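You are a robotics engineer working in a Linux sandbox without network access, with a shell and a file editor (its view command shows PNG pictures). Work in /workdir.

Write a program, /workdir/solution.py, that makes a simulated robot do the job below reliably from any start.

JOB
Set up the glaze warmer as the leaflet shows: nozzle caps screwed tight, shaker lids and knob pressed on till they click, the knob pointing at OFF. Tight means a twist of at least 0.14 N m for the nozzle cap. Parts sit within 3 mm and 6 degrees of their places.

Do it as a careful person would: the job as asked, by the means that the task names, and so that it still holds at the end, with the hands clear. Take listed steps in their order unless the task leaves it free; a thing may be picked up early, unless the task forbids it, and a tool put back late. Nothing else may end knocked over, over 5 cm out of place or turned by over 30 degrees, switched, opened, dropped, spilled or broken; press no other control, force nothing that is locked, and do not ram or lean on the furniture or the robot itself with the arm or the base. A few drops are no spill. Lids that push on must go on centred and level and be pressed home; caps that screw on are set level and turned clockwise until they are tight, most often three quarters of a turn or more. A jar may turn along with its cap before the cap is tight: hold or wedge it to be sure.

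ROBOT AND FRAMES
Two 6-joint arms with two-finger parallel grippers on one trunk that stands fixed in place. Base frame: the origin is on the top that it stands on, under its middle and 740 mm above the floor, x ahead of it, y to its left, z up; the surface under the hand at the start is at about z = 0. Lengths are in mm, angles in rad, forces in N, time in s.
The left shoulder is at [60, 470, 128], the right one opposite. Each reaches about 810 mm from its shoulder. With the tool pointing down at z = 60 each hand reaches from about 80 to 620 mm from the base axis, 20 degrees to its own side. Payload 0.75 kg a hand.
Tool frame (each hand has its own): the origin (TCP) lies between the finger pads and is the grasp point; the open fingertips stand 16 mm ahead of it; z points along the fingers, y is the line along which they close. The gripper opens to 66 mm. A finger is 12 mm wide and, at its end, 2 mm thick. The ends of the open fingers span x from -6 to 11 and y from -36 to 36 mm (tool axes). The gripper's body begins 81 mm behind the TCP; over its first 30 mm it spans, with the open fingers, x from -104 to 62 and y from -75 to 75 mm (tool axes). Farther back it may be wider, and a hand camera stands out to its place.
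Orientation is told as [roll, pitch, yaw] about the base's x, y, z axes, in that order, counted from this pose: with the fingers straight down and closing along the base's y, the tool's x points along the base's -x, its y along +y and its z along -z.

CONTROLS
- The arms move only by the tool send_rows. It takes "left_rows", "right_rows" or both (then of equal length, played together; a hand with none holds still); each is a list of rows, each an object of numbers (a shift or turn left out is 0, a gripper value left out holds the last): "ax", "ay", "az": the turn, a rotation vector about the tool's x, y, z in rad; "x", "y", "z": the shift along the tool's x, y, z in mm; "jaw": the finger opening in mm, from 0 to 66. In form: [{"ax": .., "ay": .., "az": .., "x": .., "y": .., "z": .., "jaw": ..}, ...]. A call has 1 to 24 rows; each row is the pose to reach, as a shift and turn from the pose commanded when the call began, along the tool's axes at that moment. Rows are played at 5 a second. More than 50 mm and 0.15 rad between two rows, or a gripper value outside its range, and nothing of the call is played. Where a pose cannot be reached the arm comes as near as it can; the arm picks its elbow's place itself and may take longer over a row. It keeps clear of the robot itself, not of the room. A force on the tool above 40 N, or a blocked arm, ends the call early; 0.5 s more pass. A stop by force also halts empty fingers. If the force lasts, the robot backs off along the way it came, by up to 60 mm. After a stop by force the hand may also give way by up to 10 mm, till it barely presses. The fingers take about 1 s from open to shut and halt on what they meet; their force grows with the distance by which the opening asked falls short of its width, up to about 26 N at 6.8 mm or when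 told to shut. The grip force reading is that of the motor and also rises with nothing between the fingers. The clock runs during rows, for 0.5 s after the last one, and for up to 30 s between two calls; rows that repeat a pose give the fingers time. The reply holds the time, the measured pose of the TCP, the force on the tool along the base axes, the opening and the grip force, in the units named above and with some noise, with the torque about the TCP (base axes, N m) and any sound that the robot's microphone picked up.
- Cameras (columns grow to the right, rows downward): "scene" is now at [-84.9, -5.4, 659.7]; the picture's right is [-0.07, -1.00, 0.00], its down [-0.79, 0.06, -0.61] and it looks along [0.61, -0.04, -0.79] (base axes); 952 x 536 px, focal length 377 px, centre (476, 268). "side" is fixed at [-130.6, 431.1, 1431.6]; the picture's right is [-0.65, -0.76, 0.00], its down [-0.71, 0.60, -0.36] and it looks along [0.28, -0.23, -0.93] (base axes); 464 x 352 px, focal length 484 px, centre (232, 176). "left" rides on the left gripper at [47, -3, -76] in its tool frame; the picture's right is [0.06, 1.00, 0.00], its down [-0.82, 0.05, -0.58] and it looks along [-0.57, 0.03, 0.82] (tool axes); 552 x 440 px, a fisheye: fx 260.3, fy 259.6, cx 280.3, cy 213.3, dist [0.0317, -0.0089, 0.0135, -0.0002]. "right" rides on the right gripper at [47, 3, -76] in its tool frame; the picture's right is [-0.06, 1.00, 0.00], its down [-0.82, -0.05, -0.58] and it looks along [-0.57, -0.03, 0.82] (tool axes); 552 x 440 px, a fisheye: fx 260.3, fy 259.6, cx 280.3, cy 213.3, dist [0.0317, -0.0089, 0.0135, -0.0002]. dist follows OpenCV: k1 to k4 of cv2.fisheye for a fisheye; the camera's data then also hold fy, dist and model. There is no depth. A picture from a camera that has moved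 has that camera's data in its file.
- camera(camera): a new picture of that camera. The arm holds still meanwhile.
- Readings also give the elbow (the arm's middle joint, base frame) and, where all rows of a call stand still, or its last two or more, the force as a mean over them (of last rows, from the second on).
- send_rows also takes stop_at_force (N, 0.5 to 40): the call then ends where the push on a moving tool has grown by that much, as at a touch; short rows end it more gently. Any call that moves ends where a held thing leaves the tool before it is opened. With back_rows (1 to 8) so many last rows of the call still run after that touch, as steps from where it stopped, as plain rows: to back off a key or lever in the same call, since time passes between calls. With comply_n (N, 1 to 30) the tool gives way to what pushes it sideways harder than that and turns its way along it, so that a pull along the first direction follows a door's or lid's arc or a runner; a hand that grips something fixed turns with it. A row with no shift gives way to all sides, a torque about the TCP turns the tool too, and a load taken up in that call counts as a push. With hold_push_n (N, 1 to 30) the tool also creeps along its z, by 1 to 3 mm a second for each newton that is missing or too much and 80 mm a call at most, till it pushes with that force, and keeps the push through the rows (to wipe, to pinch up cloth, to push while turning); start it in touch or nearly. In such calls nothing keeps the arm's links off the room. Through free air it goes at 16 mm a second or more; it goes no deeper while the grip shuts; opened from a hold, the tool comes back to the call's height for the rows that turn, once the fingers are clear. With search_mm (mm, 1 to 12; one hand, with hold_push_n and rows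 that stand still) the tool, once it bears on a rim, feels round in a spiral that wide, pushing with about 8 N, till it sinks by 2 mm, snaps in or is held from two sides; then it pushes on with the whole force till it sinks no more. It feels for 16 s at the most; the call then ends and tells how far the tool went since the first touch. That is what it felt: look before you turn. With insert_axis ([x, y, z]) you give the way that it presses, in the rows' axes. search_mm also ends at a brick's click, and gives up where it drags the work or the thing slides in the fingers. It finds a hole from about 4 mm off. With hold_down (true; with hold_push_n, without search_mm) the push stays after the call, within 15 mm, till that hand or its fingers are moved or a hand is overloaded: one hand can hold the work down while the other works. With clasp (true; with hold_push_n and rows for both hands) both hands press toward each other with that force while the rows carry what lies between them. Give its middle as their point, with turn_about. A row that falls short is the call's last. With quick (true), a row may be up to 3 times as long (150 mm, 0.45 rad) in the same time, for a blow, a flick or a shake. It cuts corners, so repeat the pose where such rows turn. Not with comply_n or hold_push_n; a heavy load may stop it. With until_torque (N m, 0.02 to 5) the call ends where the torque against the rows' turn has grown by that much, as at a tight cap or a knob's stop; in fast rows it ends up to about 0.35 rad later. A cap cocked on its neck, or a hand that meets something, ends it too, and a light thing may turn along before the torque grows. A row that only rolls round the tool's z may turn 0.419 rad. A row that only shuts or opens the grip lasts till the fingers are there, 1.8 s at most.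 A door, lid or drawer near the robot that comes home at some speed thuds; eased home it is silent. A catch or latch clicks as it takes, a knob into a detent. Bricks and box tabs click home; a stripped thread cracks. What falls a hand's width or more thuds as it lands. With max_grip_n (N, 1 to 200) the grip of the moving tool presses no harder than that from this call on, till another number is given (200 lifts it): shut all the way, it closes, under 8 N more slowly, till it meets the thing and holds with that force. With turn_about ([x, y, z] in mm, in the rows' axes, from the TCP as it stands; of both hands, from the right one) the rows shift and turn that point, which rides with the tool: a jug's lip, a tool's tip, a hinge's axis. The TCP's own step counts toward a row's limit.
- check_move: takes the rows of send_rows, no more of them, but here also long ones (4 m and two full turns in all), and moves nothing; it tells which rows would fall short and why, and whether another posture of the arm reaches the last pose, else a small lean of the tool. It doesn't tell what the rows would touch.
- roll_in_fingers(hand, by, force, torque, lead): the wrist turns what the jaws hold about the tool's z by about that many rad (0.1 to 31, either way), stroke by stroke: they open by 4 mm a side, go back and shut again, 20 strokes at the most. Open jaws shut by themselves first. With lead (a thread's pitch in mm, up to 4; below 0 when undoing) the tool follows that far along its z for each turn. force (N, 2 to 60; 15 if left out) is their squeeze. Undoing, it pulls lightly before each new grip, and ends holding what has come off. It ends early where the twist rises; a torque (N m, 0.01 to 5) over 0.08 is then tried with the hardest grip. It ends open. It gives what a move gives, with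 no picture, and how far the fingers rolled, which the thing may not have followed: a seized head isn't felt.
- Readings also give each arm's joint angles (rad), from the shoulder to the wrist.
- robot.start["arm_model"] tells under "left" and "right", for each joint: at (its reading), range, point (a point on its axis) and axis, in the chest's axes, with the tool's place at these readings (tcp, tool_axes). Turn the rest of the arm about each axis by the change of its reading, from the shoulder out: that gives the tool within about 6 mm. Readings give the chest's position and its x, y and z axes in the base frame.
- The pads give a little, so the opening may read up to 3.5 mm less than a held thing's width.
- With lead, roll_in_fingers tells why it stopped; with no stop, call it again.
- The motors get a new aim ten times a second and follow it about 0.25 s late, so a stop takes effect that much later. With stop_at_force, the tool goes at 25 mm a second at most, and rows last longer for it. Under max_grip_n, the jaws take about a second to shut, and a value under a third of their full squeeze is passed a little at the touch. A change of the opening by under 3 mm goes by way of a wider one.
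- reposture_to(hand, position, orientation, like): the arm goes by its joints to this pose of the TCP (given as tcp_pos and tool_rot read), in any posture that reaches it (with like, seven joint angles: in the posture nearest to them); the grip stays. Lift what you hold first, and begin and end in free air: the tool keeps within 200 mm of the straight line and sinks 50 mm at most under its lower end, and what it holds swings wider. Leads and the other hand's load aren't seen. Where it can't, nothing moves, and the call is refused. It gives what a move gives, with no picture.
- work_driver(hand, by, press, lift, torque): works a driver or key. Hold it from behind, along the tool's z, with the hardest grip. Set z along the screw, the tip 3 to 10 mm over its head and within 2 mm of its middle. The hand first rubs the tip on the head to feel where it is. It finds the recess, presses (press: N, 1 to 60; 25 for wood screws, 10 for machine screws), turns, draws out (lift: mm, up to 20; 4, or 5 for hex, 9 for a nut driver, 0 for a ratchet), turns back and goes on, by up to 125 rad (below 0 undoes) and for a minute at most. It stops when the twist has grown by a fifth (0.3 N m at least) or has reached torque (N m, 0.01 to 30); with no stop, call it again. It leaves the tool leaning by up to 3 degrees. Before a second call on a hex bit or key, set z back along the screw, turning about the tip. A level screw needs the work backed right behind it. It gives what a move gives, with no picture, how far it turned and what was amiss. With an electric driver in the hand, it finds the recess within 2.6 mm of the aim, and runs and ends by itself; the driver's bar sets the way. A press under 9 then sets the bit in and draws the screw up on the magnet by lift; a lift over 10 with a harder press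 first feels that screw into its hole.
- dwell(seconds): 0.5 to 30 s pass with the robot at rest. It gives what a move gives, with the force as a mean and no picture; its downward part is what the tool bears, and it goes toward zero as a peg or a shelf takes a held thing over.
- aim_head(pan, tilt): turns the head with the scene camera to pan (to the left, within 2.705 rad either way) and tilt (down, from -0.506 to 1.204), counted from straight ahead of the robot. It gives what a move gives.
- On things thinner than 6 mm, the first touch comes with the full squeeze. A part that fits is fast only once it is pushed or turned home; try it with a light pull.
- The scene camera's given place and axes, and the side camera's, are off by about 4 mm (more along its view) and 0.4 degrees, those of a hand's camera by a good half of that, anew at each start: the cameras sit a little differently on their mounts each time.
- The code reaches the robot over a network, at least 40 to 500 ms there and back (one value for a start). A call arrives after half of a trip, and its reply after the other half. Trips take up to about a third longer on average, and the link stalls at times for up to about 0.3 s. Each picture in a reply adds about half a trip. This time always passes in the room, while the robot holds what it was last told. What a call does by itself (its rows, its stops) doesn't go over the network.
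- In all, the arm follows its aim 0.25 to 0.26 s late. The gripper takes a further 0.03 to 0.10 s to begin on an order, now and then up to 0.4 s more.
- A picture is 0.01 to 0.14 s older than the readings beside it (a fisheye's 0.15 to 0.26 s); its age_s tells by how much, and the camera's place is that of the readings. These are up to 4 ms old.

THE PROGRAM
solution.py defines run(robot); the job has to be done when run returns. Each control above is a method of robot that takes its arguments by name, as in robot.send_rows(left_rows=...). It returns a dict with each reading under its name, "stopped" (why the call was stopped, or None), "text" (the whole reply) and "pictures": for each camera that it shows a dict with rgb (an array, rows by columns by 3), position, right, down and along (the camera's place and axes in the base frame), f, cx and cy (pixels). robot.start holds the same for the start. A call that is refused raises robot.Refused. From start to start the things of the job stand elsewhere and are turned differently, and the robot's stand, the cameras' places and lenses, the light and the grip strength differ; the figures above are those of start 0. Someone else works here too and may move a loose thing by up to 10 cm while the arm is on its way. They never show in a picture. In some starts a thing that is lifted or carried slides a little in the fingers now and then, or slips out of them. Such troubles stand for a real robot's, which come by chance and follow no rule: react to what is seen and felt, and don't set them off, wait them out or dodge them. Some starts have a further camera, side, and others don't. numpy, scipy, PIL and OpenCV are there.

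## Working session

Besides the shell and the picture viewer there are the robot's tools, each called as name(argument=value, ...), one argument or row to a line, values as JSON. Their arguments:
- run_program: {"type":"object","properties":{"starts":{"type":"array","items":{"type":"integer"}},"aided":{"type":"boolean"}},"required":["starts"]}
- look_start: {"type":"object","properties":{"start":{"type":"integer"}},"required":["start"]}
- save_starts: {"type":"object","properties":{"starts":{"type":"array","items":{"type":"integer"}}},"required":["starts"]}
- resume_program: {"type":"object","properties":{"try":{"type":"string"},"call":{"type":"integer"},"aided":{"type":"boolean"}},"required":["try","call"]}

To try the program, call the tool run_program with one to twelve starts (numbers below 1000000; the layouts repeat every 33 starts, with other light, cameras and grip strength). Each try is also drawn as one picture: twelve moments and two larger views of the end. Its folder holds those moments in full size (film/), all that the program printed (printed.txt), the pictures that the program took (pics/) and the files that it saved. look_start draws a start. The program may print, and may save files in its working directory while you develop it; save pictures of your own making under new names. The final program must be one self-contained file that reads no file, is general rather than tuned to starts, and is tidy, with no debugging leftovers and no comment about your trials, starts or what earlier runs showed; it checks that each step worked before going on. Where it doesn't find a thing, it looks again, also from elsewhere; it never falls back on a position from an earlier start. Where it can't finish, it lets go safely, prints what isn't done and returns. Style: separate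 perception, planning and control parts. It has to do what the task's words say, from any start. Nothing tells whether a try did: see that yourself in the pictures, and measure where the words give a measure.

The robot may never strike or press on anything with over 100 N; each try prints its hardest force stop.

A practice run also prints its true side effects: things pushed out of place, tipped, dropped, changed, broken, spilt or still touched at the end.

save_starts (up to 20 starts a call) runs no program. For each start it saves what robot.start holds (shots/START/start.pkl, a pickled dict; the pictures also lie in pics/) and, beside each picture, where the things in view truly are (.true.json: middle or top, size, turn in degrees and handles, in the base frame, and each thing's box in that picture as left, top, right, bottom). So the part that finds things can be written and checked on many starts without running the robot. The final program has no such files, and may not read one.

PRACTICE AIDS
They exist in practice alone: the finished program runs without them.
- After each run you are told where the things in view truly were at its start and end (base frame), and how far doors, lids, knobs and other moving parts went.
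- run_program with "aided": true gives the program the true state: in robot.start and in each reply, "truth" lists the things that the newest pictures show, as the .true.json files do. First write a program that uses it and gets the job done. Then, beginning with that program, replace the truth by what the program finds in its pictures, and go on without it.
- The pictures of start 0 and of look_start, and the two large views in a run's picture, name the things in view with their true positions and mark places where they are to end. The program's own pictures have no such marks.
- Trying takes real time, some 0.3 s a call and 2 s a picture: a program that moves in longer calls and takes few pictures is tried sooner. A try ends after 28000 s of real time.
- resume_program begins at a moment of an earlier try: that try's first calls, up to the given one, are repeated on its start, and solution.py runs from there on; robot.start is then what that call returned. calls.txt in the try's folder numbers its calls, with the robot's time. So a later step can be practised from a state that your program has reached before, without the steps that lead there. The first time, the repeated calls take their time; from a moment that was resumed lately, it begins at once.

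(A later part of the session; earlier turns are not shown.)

View /workdir/runs/005_start13/film.png

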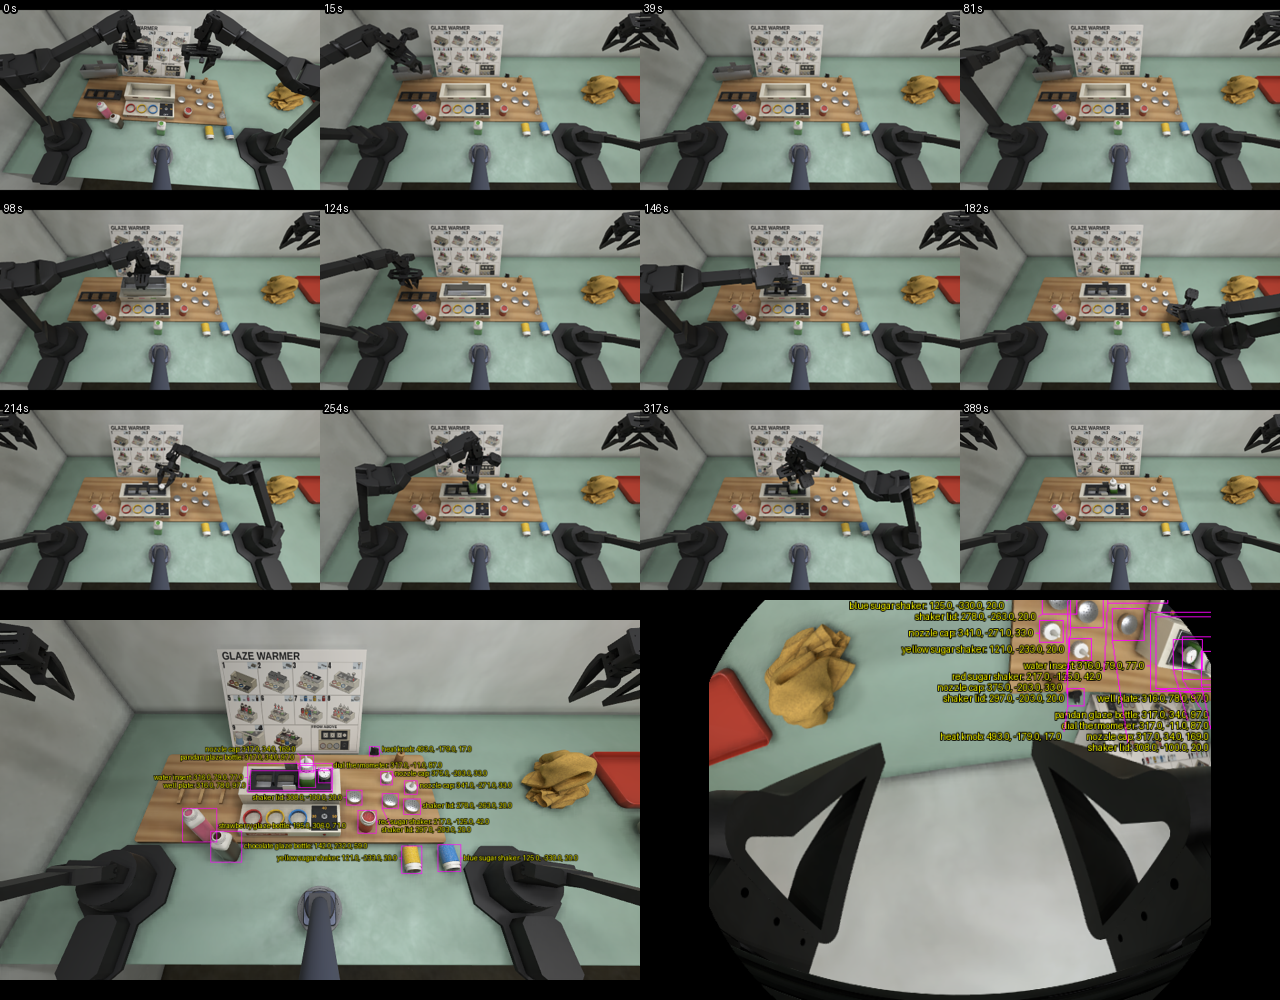

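```bash
cd /workdir && sed -n '/PLAN water/,/PLAN well/p' runs/005_start8/notes.txt | cut -c1-230
```

```text
24 73 PLAN water insert left final cost 0.1 lean 0 0 [433.1 359.2  53.8]
24 73  route left lack -5.0 top 366
25 77   mv l 15 dq [  340.2   442.2   259.3    -7.7  -450.1 -1216.5] miss [  0.2  23.3  -5.9 -11.1  -3.5   9.1] lead [ 4.1 -6.6  7.2 -1.2 -1.3 -3.2]
26 77    look l [-0.9 -1.4  0.2 -2.4  2.5 -2.2] sd [0.0 0.1 0.0 0.4 0.7 0.2] warm0.88 wate0.84 well0.89 choc0.90 pand0.91 heat0.83 nozz0.76 shaknan
26 77    pic 10 water insert true [157.0 327.0  55.0] tilt 0 yaw 93.0 est-true [-0.6  0.5 -1.1] tilt 0.2
27 79   mv l 5 dq [   2.1   56.9  107.9    9.6 -144.5   -2.1] miss [ 3.1  6.4 11.3 -3.1 -6.8  7.0] lead [ 0.7 -0.5 -4.2  4.9  5.4 -6.8]
28 79    look l [-0.1  0.4  0.3  1.1  1.3 -1.2] sd [0.0 0.0 0.1 0.4 0.5 0.1] warm0.84 wate0.78 well0.85 choc0.90 pandnan heatnan nozznan shaknan
28 79    pic 11 water insert true [157.0 327.0  55.0] tilt 0 yaw 93.0 est-true [-0.5  1.4 -1.1] tilt 0.2
29 81   mv l 2 dq [ -2.2  -5.9   5.1  -2.5 -15.4   3.9] miss [-0.0  8.5 -1.7 -8.1  3.1 10.5] lead [ 3.6 -4.4 -0.3 -0.7  0.9  5.4]
30 82   mv l 2 dq [ 0.0 -7.3  0.0  8.1 -0.7 -8.4] miss [ 1.9  8.5 -0.2  1.7 -0.5  0.1] lead [  1.7 -12.9  -0.1   2.8   2.6  -4.7]
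31 84   mv l 2 dq [-2.7 -8.8  0.5  0.0  0.0 -3.2] miss [ 2.7  9.2 -0.3  0.6  0.9  2.0] lead [  0.9 -13.6  -0.6   2.1   1.7  -6.6]
31 84  close [-0.7 -0.1  0.0  0.8  0.8 -3.2]
32 85  gap 3.7 3
33 86   mv l 3 dq [ -1.0 -22.6 -35.3   1.2  59.1  -1.4] miss [-0.0 22.6  2.2  0.4 -1.1 -4.1] lead [  3.6 -27.0 -18.3   3.0   5.8  -0.5]
34 86    load [0.8 0.7] [ 0.2  0.1 -0.1  3.0 -0.6 -2.5] sd [0.1 0.1 0.0 0.1 0.1 0.1]
34 86    look l [-0.0  0.0 -0.0 -0.6 -0.1 -0.5] sd [0.1 0.1 0.1 0.5 0.6 0.2] warmnan well0.83 choc0.85 pand0.87 stra0.96 heatnan nozznan nozznan
34 86    pic 12 water insert true [153.0 327.0  63.0] tilt 2 yaw 93.0 est-true [-0.4  1.6 -2.2] tilt 2.3
34 86  route left lack 1.7 top 254
35 92   mv l 17 dq [ 768.9  419.0 -928.2  -31.5  462.1  704.2] miss [ 1.2 40.9 -1.8  0.8 11.7  9.0] lead [  2.2 -45.3   1.3  -5.4  -9.7  -0.0]
36 92    load [0.8 0.8] [ 1.7  0.8 -0.3  1.0 -2.4 -1.5] sd [0.1 0.1 0.0 0.1 0.1 0.1]
36 92    look l [-0.2 -1.2 -0.9  1.1 -0.2 -4.0] sd [0.1 0.0 0.1 0.2 0.2 0.1] warm0.83 blue0.74 shaknan
36 92    pic 13 water insert true [ 43.0  -1.0 130.0] tilt 3 yaw 89.0 est-true [-0.8  0.7 -1.8] tilt 3.6
36 92  aim [-3.2 -1.6  0.2  1.0 -2.1  7.5]
37 94   mv l 4 dq [  1.7 -65.3  87.0  -3.7 -85.2   7.0] miss [-0.4 34.2 -2.4  1.1  6.2  4.7] lead [  3.6 -58.5   3.7  -6.4 -11.0  -1.4]
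38 96   mv l 3 dq [  0.0 -35.6   3.7   0.0  -5.6  -5.1] miss [ 1.9 12.9  8.7 -3.5 -5.2  6.1] lead [  1.7 -56.5  -5.3  -3.0  -4.6  -5.4]
39 97   mv l 3 dq [  0.0 -16.6   0.0   0.0  -3.7  -4.5] miss [-0.4  0.9  1.2  0.3 -0.3  0.4] lead [  2.1 -55.6  -6.4  -3.3  -6.1   0.4]
40 98   mv l 2 dq [ 0.0 -1.2  0.0  0.0 -1.4 -0.8] miss [-0.1  0.4 -0.2  0.4  1.3  0.7] lead [  2.1 -55.3  -6.3  -3.7  -7.6  -0.3]
41 99   mv l 2 dq [ 0.0  0.0  0.0  0.0 -1.3 -0.7] miss [-0.2 -0.5  0.1 -0.0  1.8  0.5] lead [  2.4 -54.8  -6.3  -3.6  -8.1  -0.0]
42 99    load [0.9 0.8] [-1.6  0.0  0.1  0.4  1.8  0.0] sd [0.1 0.1 0.0 0.1 0.1 0.1]
42 99    look l [ 0.2 -0.6 -0.0 -1.0 -1.1  0.5] sd [0.1 0.1 0.1 0.3 0.3 0.3] warm0.73 shaknan
42 99    pic 14 water insert true [ 43.0  -2.0 137.0] tilt 2 yaw 90.0 est-true [-0.5  1.1 -0.6] tilt 2.5
42 99  aim [-0.0  2.5  0.2 -2.3  0.8 -0.7]
43 101   mv l 3 dq [-18.3  13.7 -27.3  39.2  29.7 -15.7] miss [-1.4 19.1  2.9 -0.7 13.6  3.5] lead [  4.6   6.0 -19.8   4.7  -5.6  -3.1]
44 103   mv l 3 dq [  1.8 -17.5  -6.6   0.0  -8.9  -2.7] miss [ 2.8  1.4  0.8  1.6 -5.7  4.5] lead [  0.9 -55.5 -20.5   3.1  -0.1  -6.6]
45 104   mv l 2 dq [-3.6 -1.4  0.0  0.0  4.1 -4.9] miss [ 3.2 -2.7 -0.1  1.2 -4.8  2.9] lead [ -0.3 -52.8 -20.4   1.9   5.7  -5.0]
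46 105   mv l 2 dq [-2.0  2.9  0.0 -3.4  4.8 -1.7] miss [ 2.8 15.9 -6.7 -1.0  2.1 -2.9] lead [  0.0 -10.4 -13.8  -5.1  -1.2  -0.9]
47 105    load [0.8 0.8] [ 0.8 -2.8 -0.5 -3.4 -1.0  1.7] sd [0.1 0.1 0.0 0.1 0.1 0.1]
47 105    look l [-0.1  0.3  0.0  0.7  0.4 -0.7] sd [0.1 0.0 0.1 0.2 0.2 0.1] warm0.84 blue0.76 shaknan
47 105    pic 15 water insert true [ 42.0  -6.0 131.0] tilt 5 yaw 89.0 est-true [-0.7  2.4 -4.3] tilt 2.6
47 105  aim [ 2.3 -1.2 -0.2  1.6  5.3  9.0]
48 107   mv l 3 dq [ 13.4  17.3 -54.6 -37.8  64.8   6.9] miss [ 1.1  1.3 -2.7 -3.5 -3.6  3.2] lead [  1.8 -10.5 -17.6  -1.9   2.9  -1.6]
49 108   mv l 2 dq [ 0.0  0.0  0.0  1.8  5.8 -2.1] miss [ 2.1  0.0 -2.0 -1.4 -2.4  0.1] lead [ -0.4 -10.5 -15.6   5.2   4.5  -2.1]
50 109   mv l 2 dq [-3.3  1.0  0.0  3.3  4.0 -1.1] miss [ 3.5 -0.4 -0.7  3.7 -0.2  1.0] lead [ -0.8 -10.1 -14.8   0.0   3.5  -3.0]
51 110   mv l 2 dq [-3.4  0.7  0.0 -3.8  0.8 -1.0] miss [ 3.2 -0.1  0.3  0.2 -1.3  0.5] lead [ -0.6 -10.4 -15.1  -2.8   4.8  -2.5]
52 112   mv l 2 dq [-3.3  0.0  0.0  0.0  1.1 -0.5] miss [ 3.4  0.2  0.6  0.0 -1.8  0.6] lead [ -0.7 -10.6 -15.7  -2.9   5.3  -2.7]
53 112    load [0.8 0.8] [ 0.5 -2.0  0.1 -2.3 -0.5 -1.7] sd [0.1 0.1 0.0 0.1 0.1 0.1]
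53 112    look l [-0.0 -0.1  0.0 -0.1  0.2 -0.4] sd [0.1 0.0 0.1 0.2 0.2 0.1] warm0.74 blue0.80 shaknan
53 112    pic 16 water insert true [ 41.0  -4.0 139.0] tilt 2 yaw 89.0 est-true [-0.5  1.2 -2.3] tilt 2.0
53 112  aim [ 2.0 -0.4  0.3  1.7  4.3 -0.9]
54 114   mv l 3 dq [  4.6  24.1 -35.1 -20.5  40.5   5.9] miss [  0.0  -9.4  15.2   3.1 -10.0  -5.1] lead [  2.6  -1.1 -33.1  -5.8  13.5   4.0]
55 115   mv l 2 dq [  0.0   8.9 -14.0  -3.1   9.0   4.9] miss [ 0.8 -0.2  7.3  1.6 -7.3 -4.4] lead [  1.8  -1.2 -34.0  -6.2  15.9   3.3]
56 116   mv l 2 dq [ 0.0  0.0 -6.9 -2.9  7.1  5.1] miss [-0.1  1.7  0.1  3.6 -3.6 -5.4] lead [  1.9  -2.9 -31.9  -8.2  12.2   4.3]
57 117   mv l 2 dq [ 0.0  0.0 -3.2 -3.5  6.0  5.4] miss [ 0.4  4.4 -7.1  3.2 -0.3 -5.5] lead [  1.4  -7.4 -24.8  -7.9  11.3   4.4]
58 118   mv l 2 dq [ 0.0  0.0  0.0 -4.0  6.0  6.1] miss [ 0.2  2.1 -5.5 -3.2  6.2 -0.8] lead [  1.2  -9.5 -19.3  -1.5   5.0  -0.3]
59 118    load [0.8 0.8] [-1.2 -0.1  0.2 -0.1  1.5  0.1] sd [0.1 0.1 0.0 0.1 0.1 0.1]
59 118    look l [ 0.2 -0.3 -0.1 -0.6 -0.5  1.4] sd [0.1 0.1 0.1 0.3 0.3 0.3] warm0.74 blue0.77 shaknan
59 118    pic 17 water insert true [ 43.0  -2.0 139.0] tilt 2 yaw 89.0 est-true [-0.0  1.1 -1.4] tilt 1.7
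59 118  aim [-0.5  1.7  0.4 -2.2  0.6 -1.8]
60 121   mv l 3 dq [-12.8   0.0   0.0  29.6   3.6  -4.1] miss [ 6.2  0.9 -2.8 -0.5  6.3 -1.1] lead [ -3.5 -12.5 -13.7   1.3   1.9  -1.2]
61 122   mv l 2 dq [-5.9  3.4 -4.6  0.0  0.0  0.9] miss [ 5.3  7.0 -6.1  2.9  2.0  1.2] lead [ -4.8  -8.3 -21.5  -1.5  -0.1  -1.8]
62 123   mv l 2 dq [ -5.2 -10.3  12.9  -2.7  -7.5  -0.9] miss [ 2.9  5.2  1.3  3.4 -3.8 -2.8] lead [ -2.4 -57.1  -3.1  -6.1   0.6   1.5]
63 124   mv l 2 dq [-2.7 -7.5  3.3 -3.9  0.0  2.8] miss [ 2.4  0.1  1.5 -2.0  0.0  0.9] lead [ -3.3 -57.1  -4.5  -0.8   0.6  -1.6]
64 126   mv l 4 dq [  0.4  -3.0  34.9  -0.7 -31.7   1.7] miss [-0.9 -3.0 -9.4  0.8  9.8  1.1] lead [ -2.9 -54.1   5.4  -2.3  -9.5  -2.0]
64 126  peck [-0.2 -0.0  0.1  0.1  0.4  4.3] miss [  0.1   0.1  -0.1   0.7  -0.4 -53.8]
65 126    load [0.8 0.8] [ 0.8 -0.4 -0.0 -0.4 -1.0 -0.1] sd [0.1 0.1 0.0 0.1 0.1 0.1]
65 126    look l [-0.1  0.3  0.0  0.8  0.2 -0.7] sd [0.1 0.0 0.1 0.2 0.2 0.1] warm0.82 blue0.84 shaknan
65 126    pic 18 water insert true [ 41.0  -2.0 132.0] tilt 1 yaw 89.0 est-true [-0.1  1.5 -2.5] tilt 0.9
65 126  seen [  0.5  -0.8  -0.1   1.7   0.8 -52.8]
66 128   mv l 2 dq [  1.5   2.5 -22.5  -3.2  22.3  -1.9] miss [ 5.1 -0.4 -3.1  0.0  1.6  1.5] lead [ -1.8  -7.3 -19.3  -1.5   2.6  -2.3]
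67 128    load [0.8 0.8] [-0.0 -0.8  0.6 -1.2  0.9  1.6] sd [0.1 0.1 0.0 0.1 0.1 0.1]
67 128    look l [-0.1  0.0 -0.0  0.2  0.3 -0.6] sd [0.1 0.0 0.1 0.2 0.2 0.1] warm0.72 blue0.82 shaknan
67 128    pic 19 water insert true [ 39.0  -4.0 138.0] tilt 1 yaw 89.0 est-true [ 0.4  1.0 -3.9] tilt 1.3
67 128  aim [ 1.2 -0.5  0.9  2.5  3.5  1.7]
68 130   mv l 3 dq [  1.8  16.5 -31.3 -15.8  32.0  14.9] miss [-0.4 -4.6  4.8  7.1 -5.1 -3.6] lead [  3.7  -3.1 -27.2  -8.5   9.4   2.7]
69 131   mv l 2 dq [ 0.0  4.6 -4.7 -6.4  5.0  3.0] miss [  2.1   7.2 -10.2  -0.4   5.5  -2.8] lead [  1.6 -10.5 -16.5  -4.7   3.1   4.7]
70 132   mv l 2 dq [ 0.0  0.0 -2.2 -3.1  4.4  4.8] miss [ 0.6  0.9 -7.4 -1.1  4.6  1.0] lead [  1.0 -11.4 -12.8  -3.8   0.9   0.9]
71 133   mv l 2 dq [ -2.2  -7.6  18.6   3.9 -13.2  -1.9] miss [  1.4   7.2 -15.8   5.8   7.8   1.5] lead [ -2.4 -63.3   8.9  -3.8  -6.9  -3.2]
72 134   mv l 2 dq [ 0.0 -7.3 16.4 -8.1 -8.4 -0.6] miss [ -0.1  -4.7  13.6   3.3 -11.1   1.1] lead [ -2.2 -51.4 -11.3  -7.4   6.0  -2.7]
73 134    load [0.8 0.8] [ 0.1 -0.1  0.0 -0.1 -0.1  0.1] sd [0.1 0.1 0.0 0.1 0.1 0.1]
73 134    look l [ 0.0  0.1 -0.0  0.2 -0.1  0.2] sd [0.1 0.0 0.1 0.2 0.2 0.1] warm0.72 blue0.77 shaknan
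73 134    pic 20 water insert true [ 40.0  -2.0 138.0] tilt 1 yaw 90.0 est-true [ 0.5  0.4 -4.1] tilt 0.2
73 134  aim [ 0.1 -0.1  0.1  1.2  1.3  1.8]
74 136   mv l 2 dq [-1.5 -2.7  0.0 -2.9  2.5  0.0] miss [-0.8 -1.1  4.9  5.1 -2.9 -0.6] lead [ -0.1 -50.5 -13.0 -10.9   5.5  -2.4]
75 137   mv l 2 dq [ 0.0  0.0 -3.8 -3.8  2.1 -0.5] miss [-0.1 -0.7  2.4 -1.8 -0.6 -0.6] lead [ -0.0 -49.8 -16.9  -6.1   3.3  -1.3]
76 138   mv l 2 dq [ 0.0  0.0 -1.5  1.9  0.0  0.0] miss [ 0.4 -0.4 -1.4 -2.7  1.0  0.1] lead [ -0.5 -49.4 -13.1   1.4   2.3  -1.4]
77 139   mv l 2 dq [ 0.0  5.0 -6.4  1.9  5.0  1.0] miss [ 0.5 -5.4  5.9  0.6 -5.0 -0.2] lead [ -0.9  -4.9 -19.2  -1.9   7.7   1.5]
78 139    load [0.8 0.7] [-1.7 -0.2 -0.7 -0.1  1.0 -1.3] sd [0.1 0.1 0.0 0.1 0.1 0.1]
78 139    look l [-0.0  0.0  0.1  0.0  0.0 -0.0] sd [0.1 0.0 0.1 0.2 0.2 0.1] warm0.72 blue0.71 shaknan
78 139    pic 21 water insert true [ 40.0  -2.0 141.0] tilt 2 yaw 90.0 est-true [ 0.9  0.6 -3.3] tilt 2.0
78 139  aim [ 0.4  1.9 -0.5 -0.7  1.4 -2.0]
79 142   mv l 3 dq [-14.4  17.6 -27.9  25.3  28.1 -23.5] miss [ 3.7  1.1 -0.4  1.5  1.3  1.3] lead [ -4.1 -11.3 -12.9  -3.2   1.4  -3.0]
80 143   mv l 2 dq [-2.9  0.0 -0.7 -2.4  0.0  0.0] miss [ 2.4  1.2 -0.7 -2.5  0.2 -2.4] lead [ -4.4 -12.6 -12.3  -4.5   1.1  -0.6]
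81 144   mv l 2 dq [-2.5  0.0 -2.2  2.6  2.2  2.3] miss [ 2.2  0.4 -2.7 -1.9  5.2 -1.9] lead [ -4.1 -13.0 -10.3  -0.9  -3.6   3.5]
82 145   mv l 2 dq [-2.1  0.9  0.0  1.9 -3.0  2.1] miss [ 2.0 -0.7 -0.5 -1.7  3.2 -0.2] lead [ -4.0 -10.6  -9.8  -1.1  -3.7   1.8]
83 145    load [0.8 0.8] [ 1.2  0.6  0.2  0.7 -1.3  0.5] sd [0.1 0.1 0.0 0.1 0.1 0.1]
83 145    look l [-0.0 -0.2 -0.0 -1.2  0.3  0.1] sd [0.1 0.0 0.1 0.2 0.2 0.1] warm0.72 blue0.78 shaknan
83 145    pic 22 water insert true [ 40.0  -2.0 140.0] tilt 1 yaw 89.0 est-true [-0.1  1.2 -4.3] tilt 1.1
83 145  aim [-0.7 -0.9  0.3  2.3 -0.1  0.0]
84 147   mv l 2 dq [  0.0 -18.9  33.0  -6.7 -30.8   7.2] miss [-4.0  4.0 -1.1  0.5  3.4 -5.1] lead [ -1.7 -54.4  -4.8  -6.0  -3.8   6.7]
85 148   mv l 2 dq [ 4.6 -5.8  4.9 -1.5 -6.3  5.2] miss [ 1.6 -2.2  5.6 -1.4 -3.0  6.7] lead [  2.1 -52.1 -10.5  -4.4  -0.3  -0.8]
86 149   mv l 2 dq [ 0.0  0.0 -1.6 -1.2  0.0 -5.6] miss [ 1.5 -4.4  7.4 -3.2 -4.2  1.6] lead [  0.6 -47.8 -17.6  -1.9   3.8  -4.4]
87 150   mv l 2 dq [-3.1  5.2 -8.8  5.6  5.2 -2.9] miss [ 1.8 -2.6  4.8 -3.3 -6.4 -0.0] lead [ -3.6  -8.6 -21.2  -0.0   6.0  -4.0]
88 150    load [0.8 0.8] [ 0.9  0.6 -0.1  0.9 -1.1 -1.0] sd [0.1 0.1 0.0 0.1 0.1 0.1]
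88 150    look l [ 0.0 -0.0  0.0 -0.1 -0.1 -0.1] sd [0.1 0.0 0.1 0.2 0.2 0.1] warm0.72 blue0.79 shaknan
88 150    pic 23 water insert true [ 42.0  -3.0 139.0] tilt 1 yaw 89.0 est-true [-0.8  1.5 -2.5] tilt 0.6
88 150  aim [-0.4 -0.5 -0.0  0.7  0.7 -0.7]
89 152   mv l 2 dq [  0.0 -15.9  29.9  -3.1 -23.2   1.1] miss [-5.1  3.6  0.6  3.0 -1.2 -1.2] lead [  0.0 -56.4  -7.7  -7.2  -0.4   4.0]
90 153   mv l 2 dq [ 5.9 -4.3  1.1 -4.4  0.0  1.2] miss [-1.7  0.3  0.1  0.6 -1.0  0.4] lead [  4.2 -56.5  -7.7  -4.8   0.6   2.4]
91 154   mv l 2 dq [ 1.3 -0.9  1.0  0.0  0.0  0.0] miss [-1.1 -0.0 -0.4  0.0  0.3  0.2] lead [  4.5 -56.4  -7.2  -4.8   0.3   2.2]
92 156   mv l 2 dq [1.1 0.0 0.0 0.0 0.0 0.0] miss [-0.9 -0.5 -0.4  0.0  0.7  0.1] lead [  4.3 -55.9  -6.8  -4.8  -0.3   2.1]
93 157   mv l 4 dq [ -0.1  -3.9  37.1   0.3 -33.4   1.9] miss [ 0.6 -6.6 -3.0  1.4  2.5  0.3] lead [  3.8 -49.8  -4.7  -6.6  -3.3   2.4]
93 157  peck [-0.4 -0.1 -0.0 -0.6 -0.0  4.2] miss [  0.4   0.1  -0.1   0.5   0.7 -54.7]
94 157    load [0.8 0.8] [ 0.0 -0.3 -0.1 -0.4  0.1  0.1] sd [0.1 0.1 0.0 0.1 0.1 0.1]
94 157    look l [ 0.0 -0.0 -0.0 -0.0  0.2 -0.2] sd [0.1 0.0 0.1 0.2 0.2 0.1] warm0.72 blue0.74 shaknan
94 157    pic 24 water insert true [ 42.0  -3.0 134.0] tilt 2 yaw 89.0 est-true [-0.7  1.5 -3.0] tilt 0.8
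94 157  seen [  0.8   0.2  -0.1   0.5   2.1 -54.3]
95 159   mv l 2 dq [ -2.9   9.0 -33.0   0.8  32.7  -3.2] miss [  1.2  -1.3   6.2   0.3 -10.5  -1.9] lead [ -3.2  -6.4 -25.6  -1.2   9.7  -2.1]
96 159    load [0.8 0.8] [-0.8 -0.4  0.0 -0.6  1.0  0.8] sd [0.1 0.1 0.0 0.1 0.1 0.1]
96 159    look l [-0.0 -0.1  0.0 -0.2  0.2 -0.2] sd [0.1 0.0 0.1 0.2 0.2 0.1] warm0.70 blue0.70 shaknan
96 159    pic 25 water insert true [ 42.0  -4.0 137.0] tilt 2 yaw 89.0 est-true [ 0.0  1.1 -3.1] tilt 1.5
96 159  aim [ 1.0  1.1  0.2 -0.8  4.5  1.9]
97 161   mv l 3 dq [ -7.5  14.9 -33.4   8.8  42.8  -5.7] miss [  3.4  -4.5   6.7  -3.1 -11.3  -0.6] lead [ -5.4  -3.3 -26.1   2.1  10.5  -3.4]
98 162   mv l 2 dq [-3.5  4.1 -6.1  3.3 10.7  0.0] miss [-0.2 -0.5  2.5  4.6 -3.3 -1.3] lead [ -3.9  -2.9 -28.2  -3.1   8.9  -2.1]
99 163   mv l 2 dq [ 0.0  0.0 -1.7 -4.1  2.7  1.5] miss [-1.1  4.2 -5.1 -0.2  0.1 -1.7] lead [ -2.8  -7.1 -22.2  -4.3   7.4   4.2]
100 164   mv l 2 dq [ 0.0  0.0 -2.7  2.0  5.9  0.9] miss [-0.0  4.1 -6.2 -2.2  4.0  2.3] lead [ -2.8 -11.2 -18.1   1.3   3.5   0.3]
101 166   mv l 2 dq [ 0.0  0.0  0.0  2.2  0.7 -1.9] miss [ 0.2  3.2 -8.4 -2.2  7.1  1.6] lead [ -3.0 -14.4  -9.7   1.3  -1.5  -4.9]
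102 166    load [0.8 0.8] [ 0.6  0.4 -0.1  0.7 -0.8 -0.6] sd [0.1 0.1 0.0 0.1 0.1 0.1]
102 166    look l [-0.0  0.0  0.0  0.0 -0.1  0.0] sd [0.1 0.0 0.1 0.2 0.2 0.1] warm0.73 blue0.75 shaknan
102 166    pic 26 water insert true [ 43.0  -1.0 140.0] tilt 1 yaw 90.0 est-true [-0.7  1.0 -3.1] tilt 1.0
102 166  aim [-0.7 -0.7 -0.2  0.3  0.3 -1.2]
103 168   mv l 2 dq [  2.2 -24.9  46.9  -4.9 -37.2   1.0] miss [-2.6 -2.7 -0.3  1.6 -1.7 -3.4] lead [  6.5 -55.3  -7.2  -5.9   0.6   4.0]
104 169   mv l 2 dq [ 2.8  0.0  5.8 -2.1 -3.0  2.8] miss [-2.6 -0.7 -5.3  2.8  2.0 -2.5] lead [  6.5 -54.6  -1.9  -8.2  -1.6   5.5]
105 170   mv l 2 dq [ 2.7  0.0  6.6 -2.8 -3.0  2.5] miss [-2.5 -0.8 -5.8  2.8  2.9 -2.4] lead [  6.4 -53.8  -1.5  -8.2  -2.5   5.3]
106 171   mv l 2 dq [ 2.5  0.0  7.3 -2.8 -4.1  2.4] miss [-0.4 -0.6 -2.6  3.5  0.5 -3.6] lead [  4.3 -53.1  -4.7  -8.9  -0.0   6.6]
107 171    load [0.8 0.7] [-0.5 -0.5  0.2 -0.7  0.5  0.4] sd [0.1 0.1 0.0 0.1 0.1 0.1]
107 171    look l [ 0.0 -0.0  0.0 -0.1  0.0  0.1] sd [0.1 0.0 0.1 0.2 0.2 0.1] warm0.72 blue0.75 shaknan
107 171    pic 27 water insert true [ 42.0  -2.0 139.0] tilt 2 yaw 89.0 est-true [-0.2  1.0 -2.8] tilt 1.0
107 171  aim [ 0.8  0.6  0.5 -0.1  2.4 -0.4]
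108 173   mv l 2 dq [ -3.7  12.8 -20.7   3.2  23.9   2.7] miss [-1.8  4.6 -6.4  1.7  2.7  1.8] lead [ -2.3  -8.0 -15.0  -2.3  -0.2   1.2]
109 174   mv l 2 dq [ 0.0  0.0 -2.5  1.3  4.2 -2.7] miss [-0.7  4.9 -4.8  0.3  2.5  0.1] lead [ -1.6 -12.8 -10.8  -2.2  -2.1  -3.6]
110 175   mv l 2 dq [ 2.5 -7.3  9.5 -3.1 -6.0  1.4] miss [ 5.4  3.1 -6.4 -2.3  6.7  3.3] lead [ -1.4 -57.6  -0.4  -2.8  -6.9  -1.7]
111 176   mv l 2 dq [-5.5 -3.4  6.7  2.4 -7.1 -3.4] miss [ 2.1 -8.2 10.0 -1.6 -4.4  0.7] lead [ -4.9 -49.3 -11.6  -0.5   4.2  -3.9]
112 176    load [0.8 0.8] [ 0.6  0.6 -0.2  0.9 -0.7 -0.6] sd [0.1 0.1 0.0 0.1 0.1 0.1]
112 176    look l [-0.0  0.0 -0.0  0.1  0.0 -0.1] sd [0.1 0.0 0.1 0.2 0.2 0.1] warm0.73 blue0.72 shaknan
112 176    pic 28 water insert true [ 41.0   0.0 140.0] tilt 1 yaw 89.0 est-true [-0.3  1.2 -2.7] tilt 0.7
112 176  aim [-0.5 -0.4 -0.1  1.7 -0.7 -1.6]
113 178   mv l 2 dq [  0.0  -9.7  22.2  -4.2 -23.2   0.0] miss [-2.5  3.7 -6.3  5.5  6.0 -1.2] lead [ -3.9 -54.3  -1.7  -9.0  -4.8  -3.1]
114 179   mv l 2 dq [ 0.0 -4.4  7.2 -1.4 -6.9 -1.2] miss [-0.8  3.1 -3.4  1.5  4.3  0.5] lead [ -3.1 -57.1  -0.0  -5.0  -6.9  -4.1]
115 180   mv l 2 dq [ 2.7 -3.4  4.5 -4.7 -5.1  1.0] miss [-1.7  2.7 -4.3  3.2  4.9 -0.2] lead [  4.3 -56.7   3.1  -6.7  -9.9  -0.0]
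116 182   mv l 2 dq [ 1.7 -2.7  4.3 -3.1 -4.9  0.0] miss [-1.4  1.9 -3.7  3.0  5.1  0.2] lead [  4.1 -55.9   2.5  -6.5 -10.0  -0.2]
117 182    load [0.8 0.8] [-0.7 -0.4  0.1 -0.7  0.9  0.8] sd [0.1 0.1 0.0 0.1 0.1 0.1]
117 182    look l [ 0.0  0.0 -0.0 -0.1 -0.0  0.0] sd [0.1 0.0 0.1 0.2 0.2 0.1] warm0.73 blue0.73 shaknan
117 182    pic 29 water insert true [ 42.0  -1.0 138.0] tilt 1 yaw 89.0 est-true [ 0.1  0.8 -3.1] tilt 0.7
117 182  aim [ 0.4  0.6  0.2 -0.5  1.4  0.9]
118 183   mv l 2 dq [ -3.8   8.7 -18.7   6.1  20.3  -2.0] miss [-1.6  2.4 -0.2 -0.6  3.3 -6.7] lead [ -2.1 -11.0 -14.0  -1.6  -0.0   3.1]
119 184   mv l 2 dq [ 0.0  0.0 -4.2  3.3  0.0  5.8] miss [-0.5  0.9  2.0 -1.0  0.4 -4.1] lead [ -1.6 -11.9 -16.0  -0.7  -0.4   3.6]
120 186   mv l 2 dq [ 1.2  0.0 -4.0  0.0  1.4  4.6] miss [ 0.1  0.0 -0.0  0.6  0.3 -3.6] lead [  2.3 -12.0 -15.2  -1.3   0.3   3.1]
121 187   mv l 4 dq [  0.2  -5.2  39.5  -0.0 -34.7   2.0] miss [ 0.7 -4.5 -0.8  1.0  2.9  1.5] lead [  1.4 -48.9  -0.2  -2.3  -7.2  -2.0]
121 187  peck [-0.2 -0.0  0.1 -0.8  0.3  2.5] miss [  0.1  -0.2   0.1   0.9  -0.9 -52.4]
122 187    load [0.8 0.8] [ 0.7  0.3 -0.1  0.4 -0.9 -0.7] sd [0.1 0.1 0.0 0.1 0.1 0.1]
122 187    look l [ 0.0  0.0 -0.0  0.2 -0.1  0.2] sd [0.1 0.0 0.1 0.2 0.2 0.1] warm0.78 blue0.75 shaknan
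122 187    pic 30 water insert true [ 42.0  -1.0 133.0] tilt 1 yaw 89.0 est-true [-1.0  0.9 -3.1] tilt 0.7
122 187  seen [ -0.1  -0.6   0.0   1.5   0.0 -53.2]
123 191   mv l 9 dq [  -0.7    1.8  182.8    1.8 -185.9    9.6] miss [ -3.9 -34.5 -18.5  -0.9  23.2   5.1] lead [  1.1  23.5  17.6  -0.5 -27.5  -5.6]
124 191    load [0.8 0.8] [  0.8 -11.8  -1.5  -9.3  -1.6  -6.5] sd [0.1 0.1 0.0 0.1 0.1 0.1]
124 191    look l [ 0.2 -0.7  0.1 -1.4  0.0  1.3] sd [0.1 0.0 0.1 0.1 0.2 0.1] warm0.83 shaknan blue0.78
124 191    pic 31 water insert true [ 44.0  -3.0 105.0] tilt 16 yaw 90.0 est-true [-2.4  2.0 -0.7] tilt 13.1
124 191  down [ 13.1   0.4  -1.6   0.0  10.7 -28.6]
126 195   mv l 6 dq [  13.5   15.4 -214.7  -14.1  200.2    2.4] miss [-0.5 -4.1 -4.8  1.1 -0.6 -0.7] lead [  2.9  -6.9 -10.4  -4.9   1.2   0.2]
127 195    look l [ 0.1  0.3 -0.2  1.3 -0.0 -0.0] sd [0.0 0.0 0.0 0.1 0.2 0.1] warm0.71 wate0.62 shaknan yell0.87 shak0.68 blue0.81 shak0.93
127 195    pic 32 water insert true [ 44.0  -3.0 105.0] tilt 16 yaw 90.0 est-true [ -0.9   3.0 -20.5] tilt 1.9
127 195  SEATED water insert [-0.8  1.7 -1.4 -2.4 -0.7 -7.8]
127 195 PLAN well plate left final cost 0.4 lean 0 0 [319.1 317.0  30.6]
```

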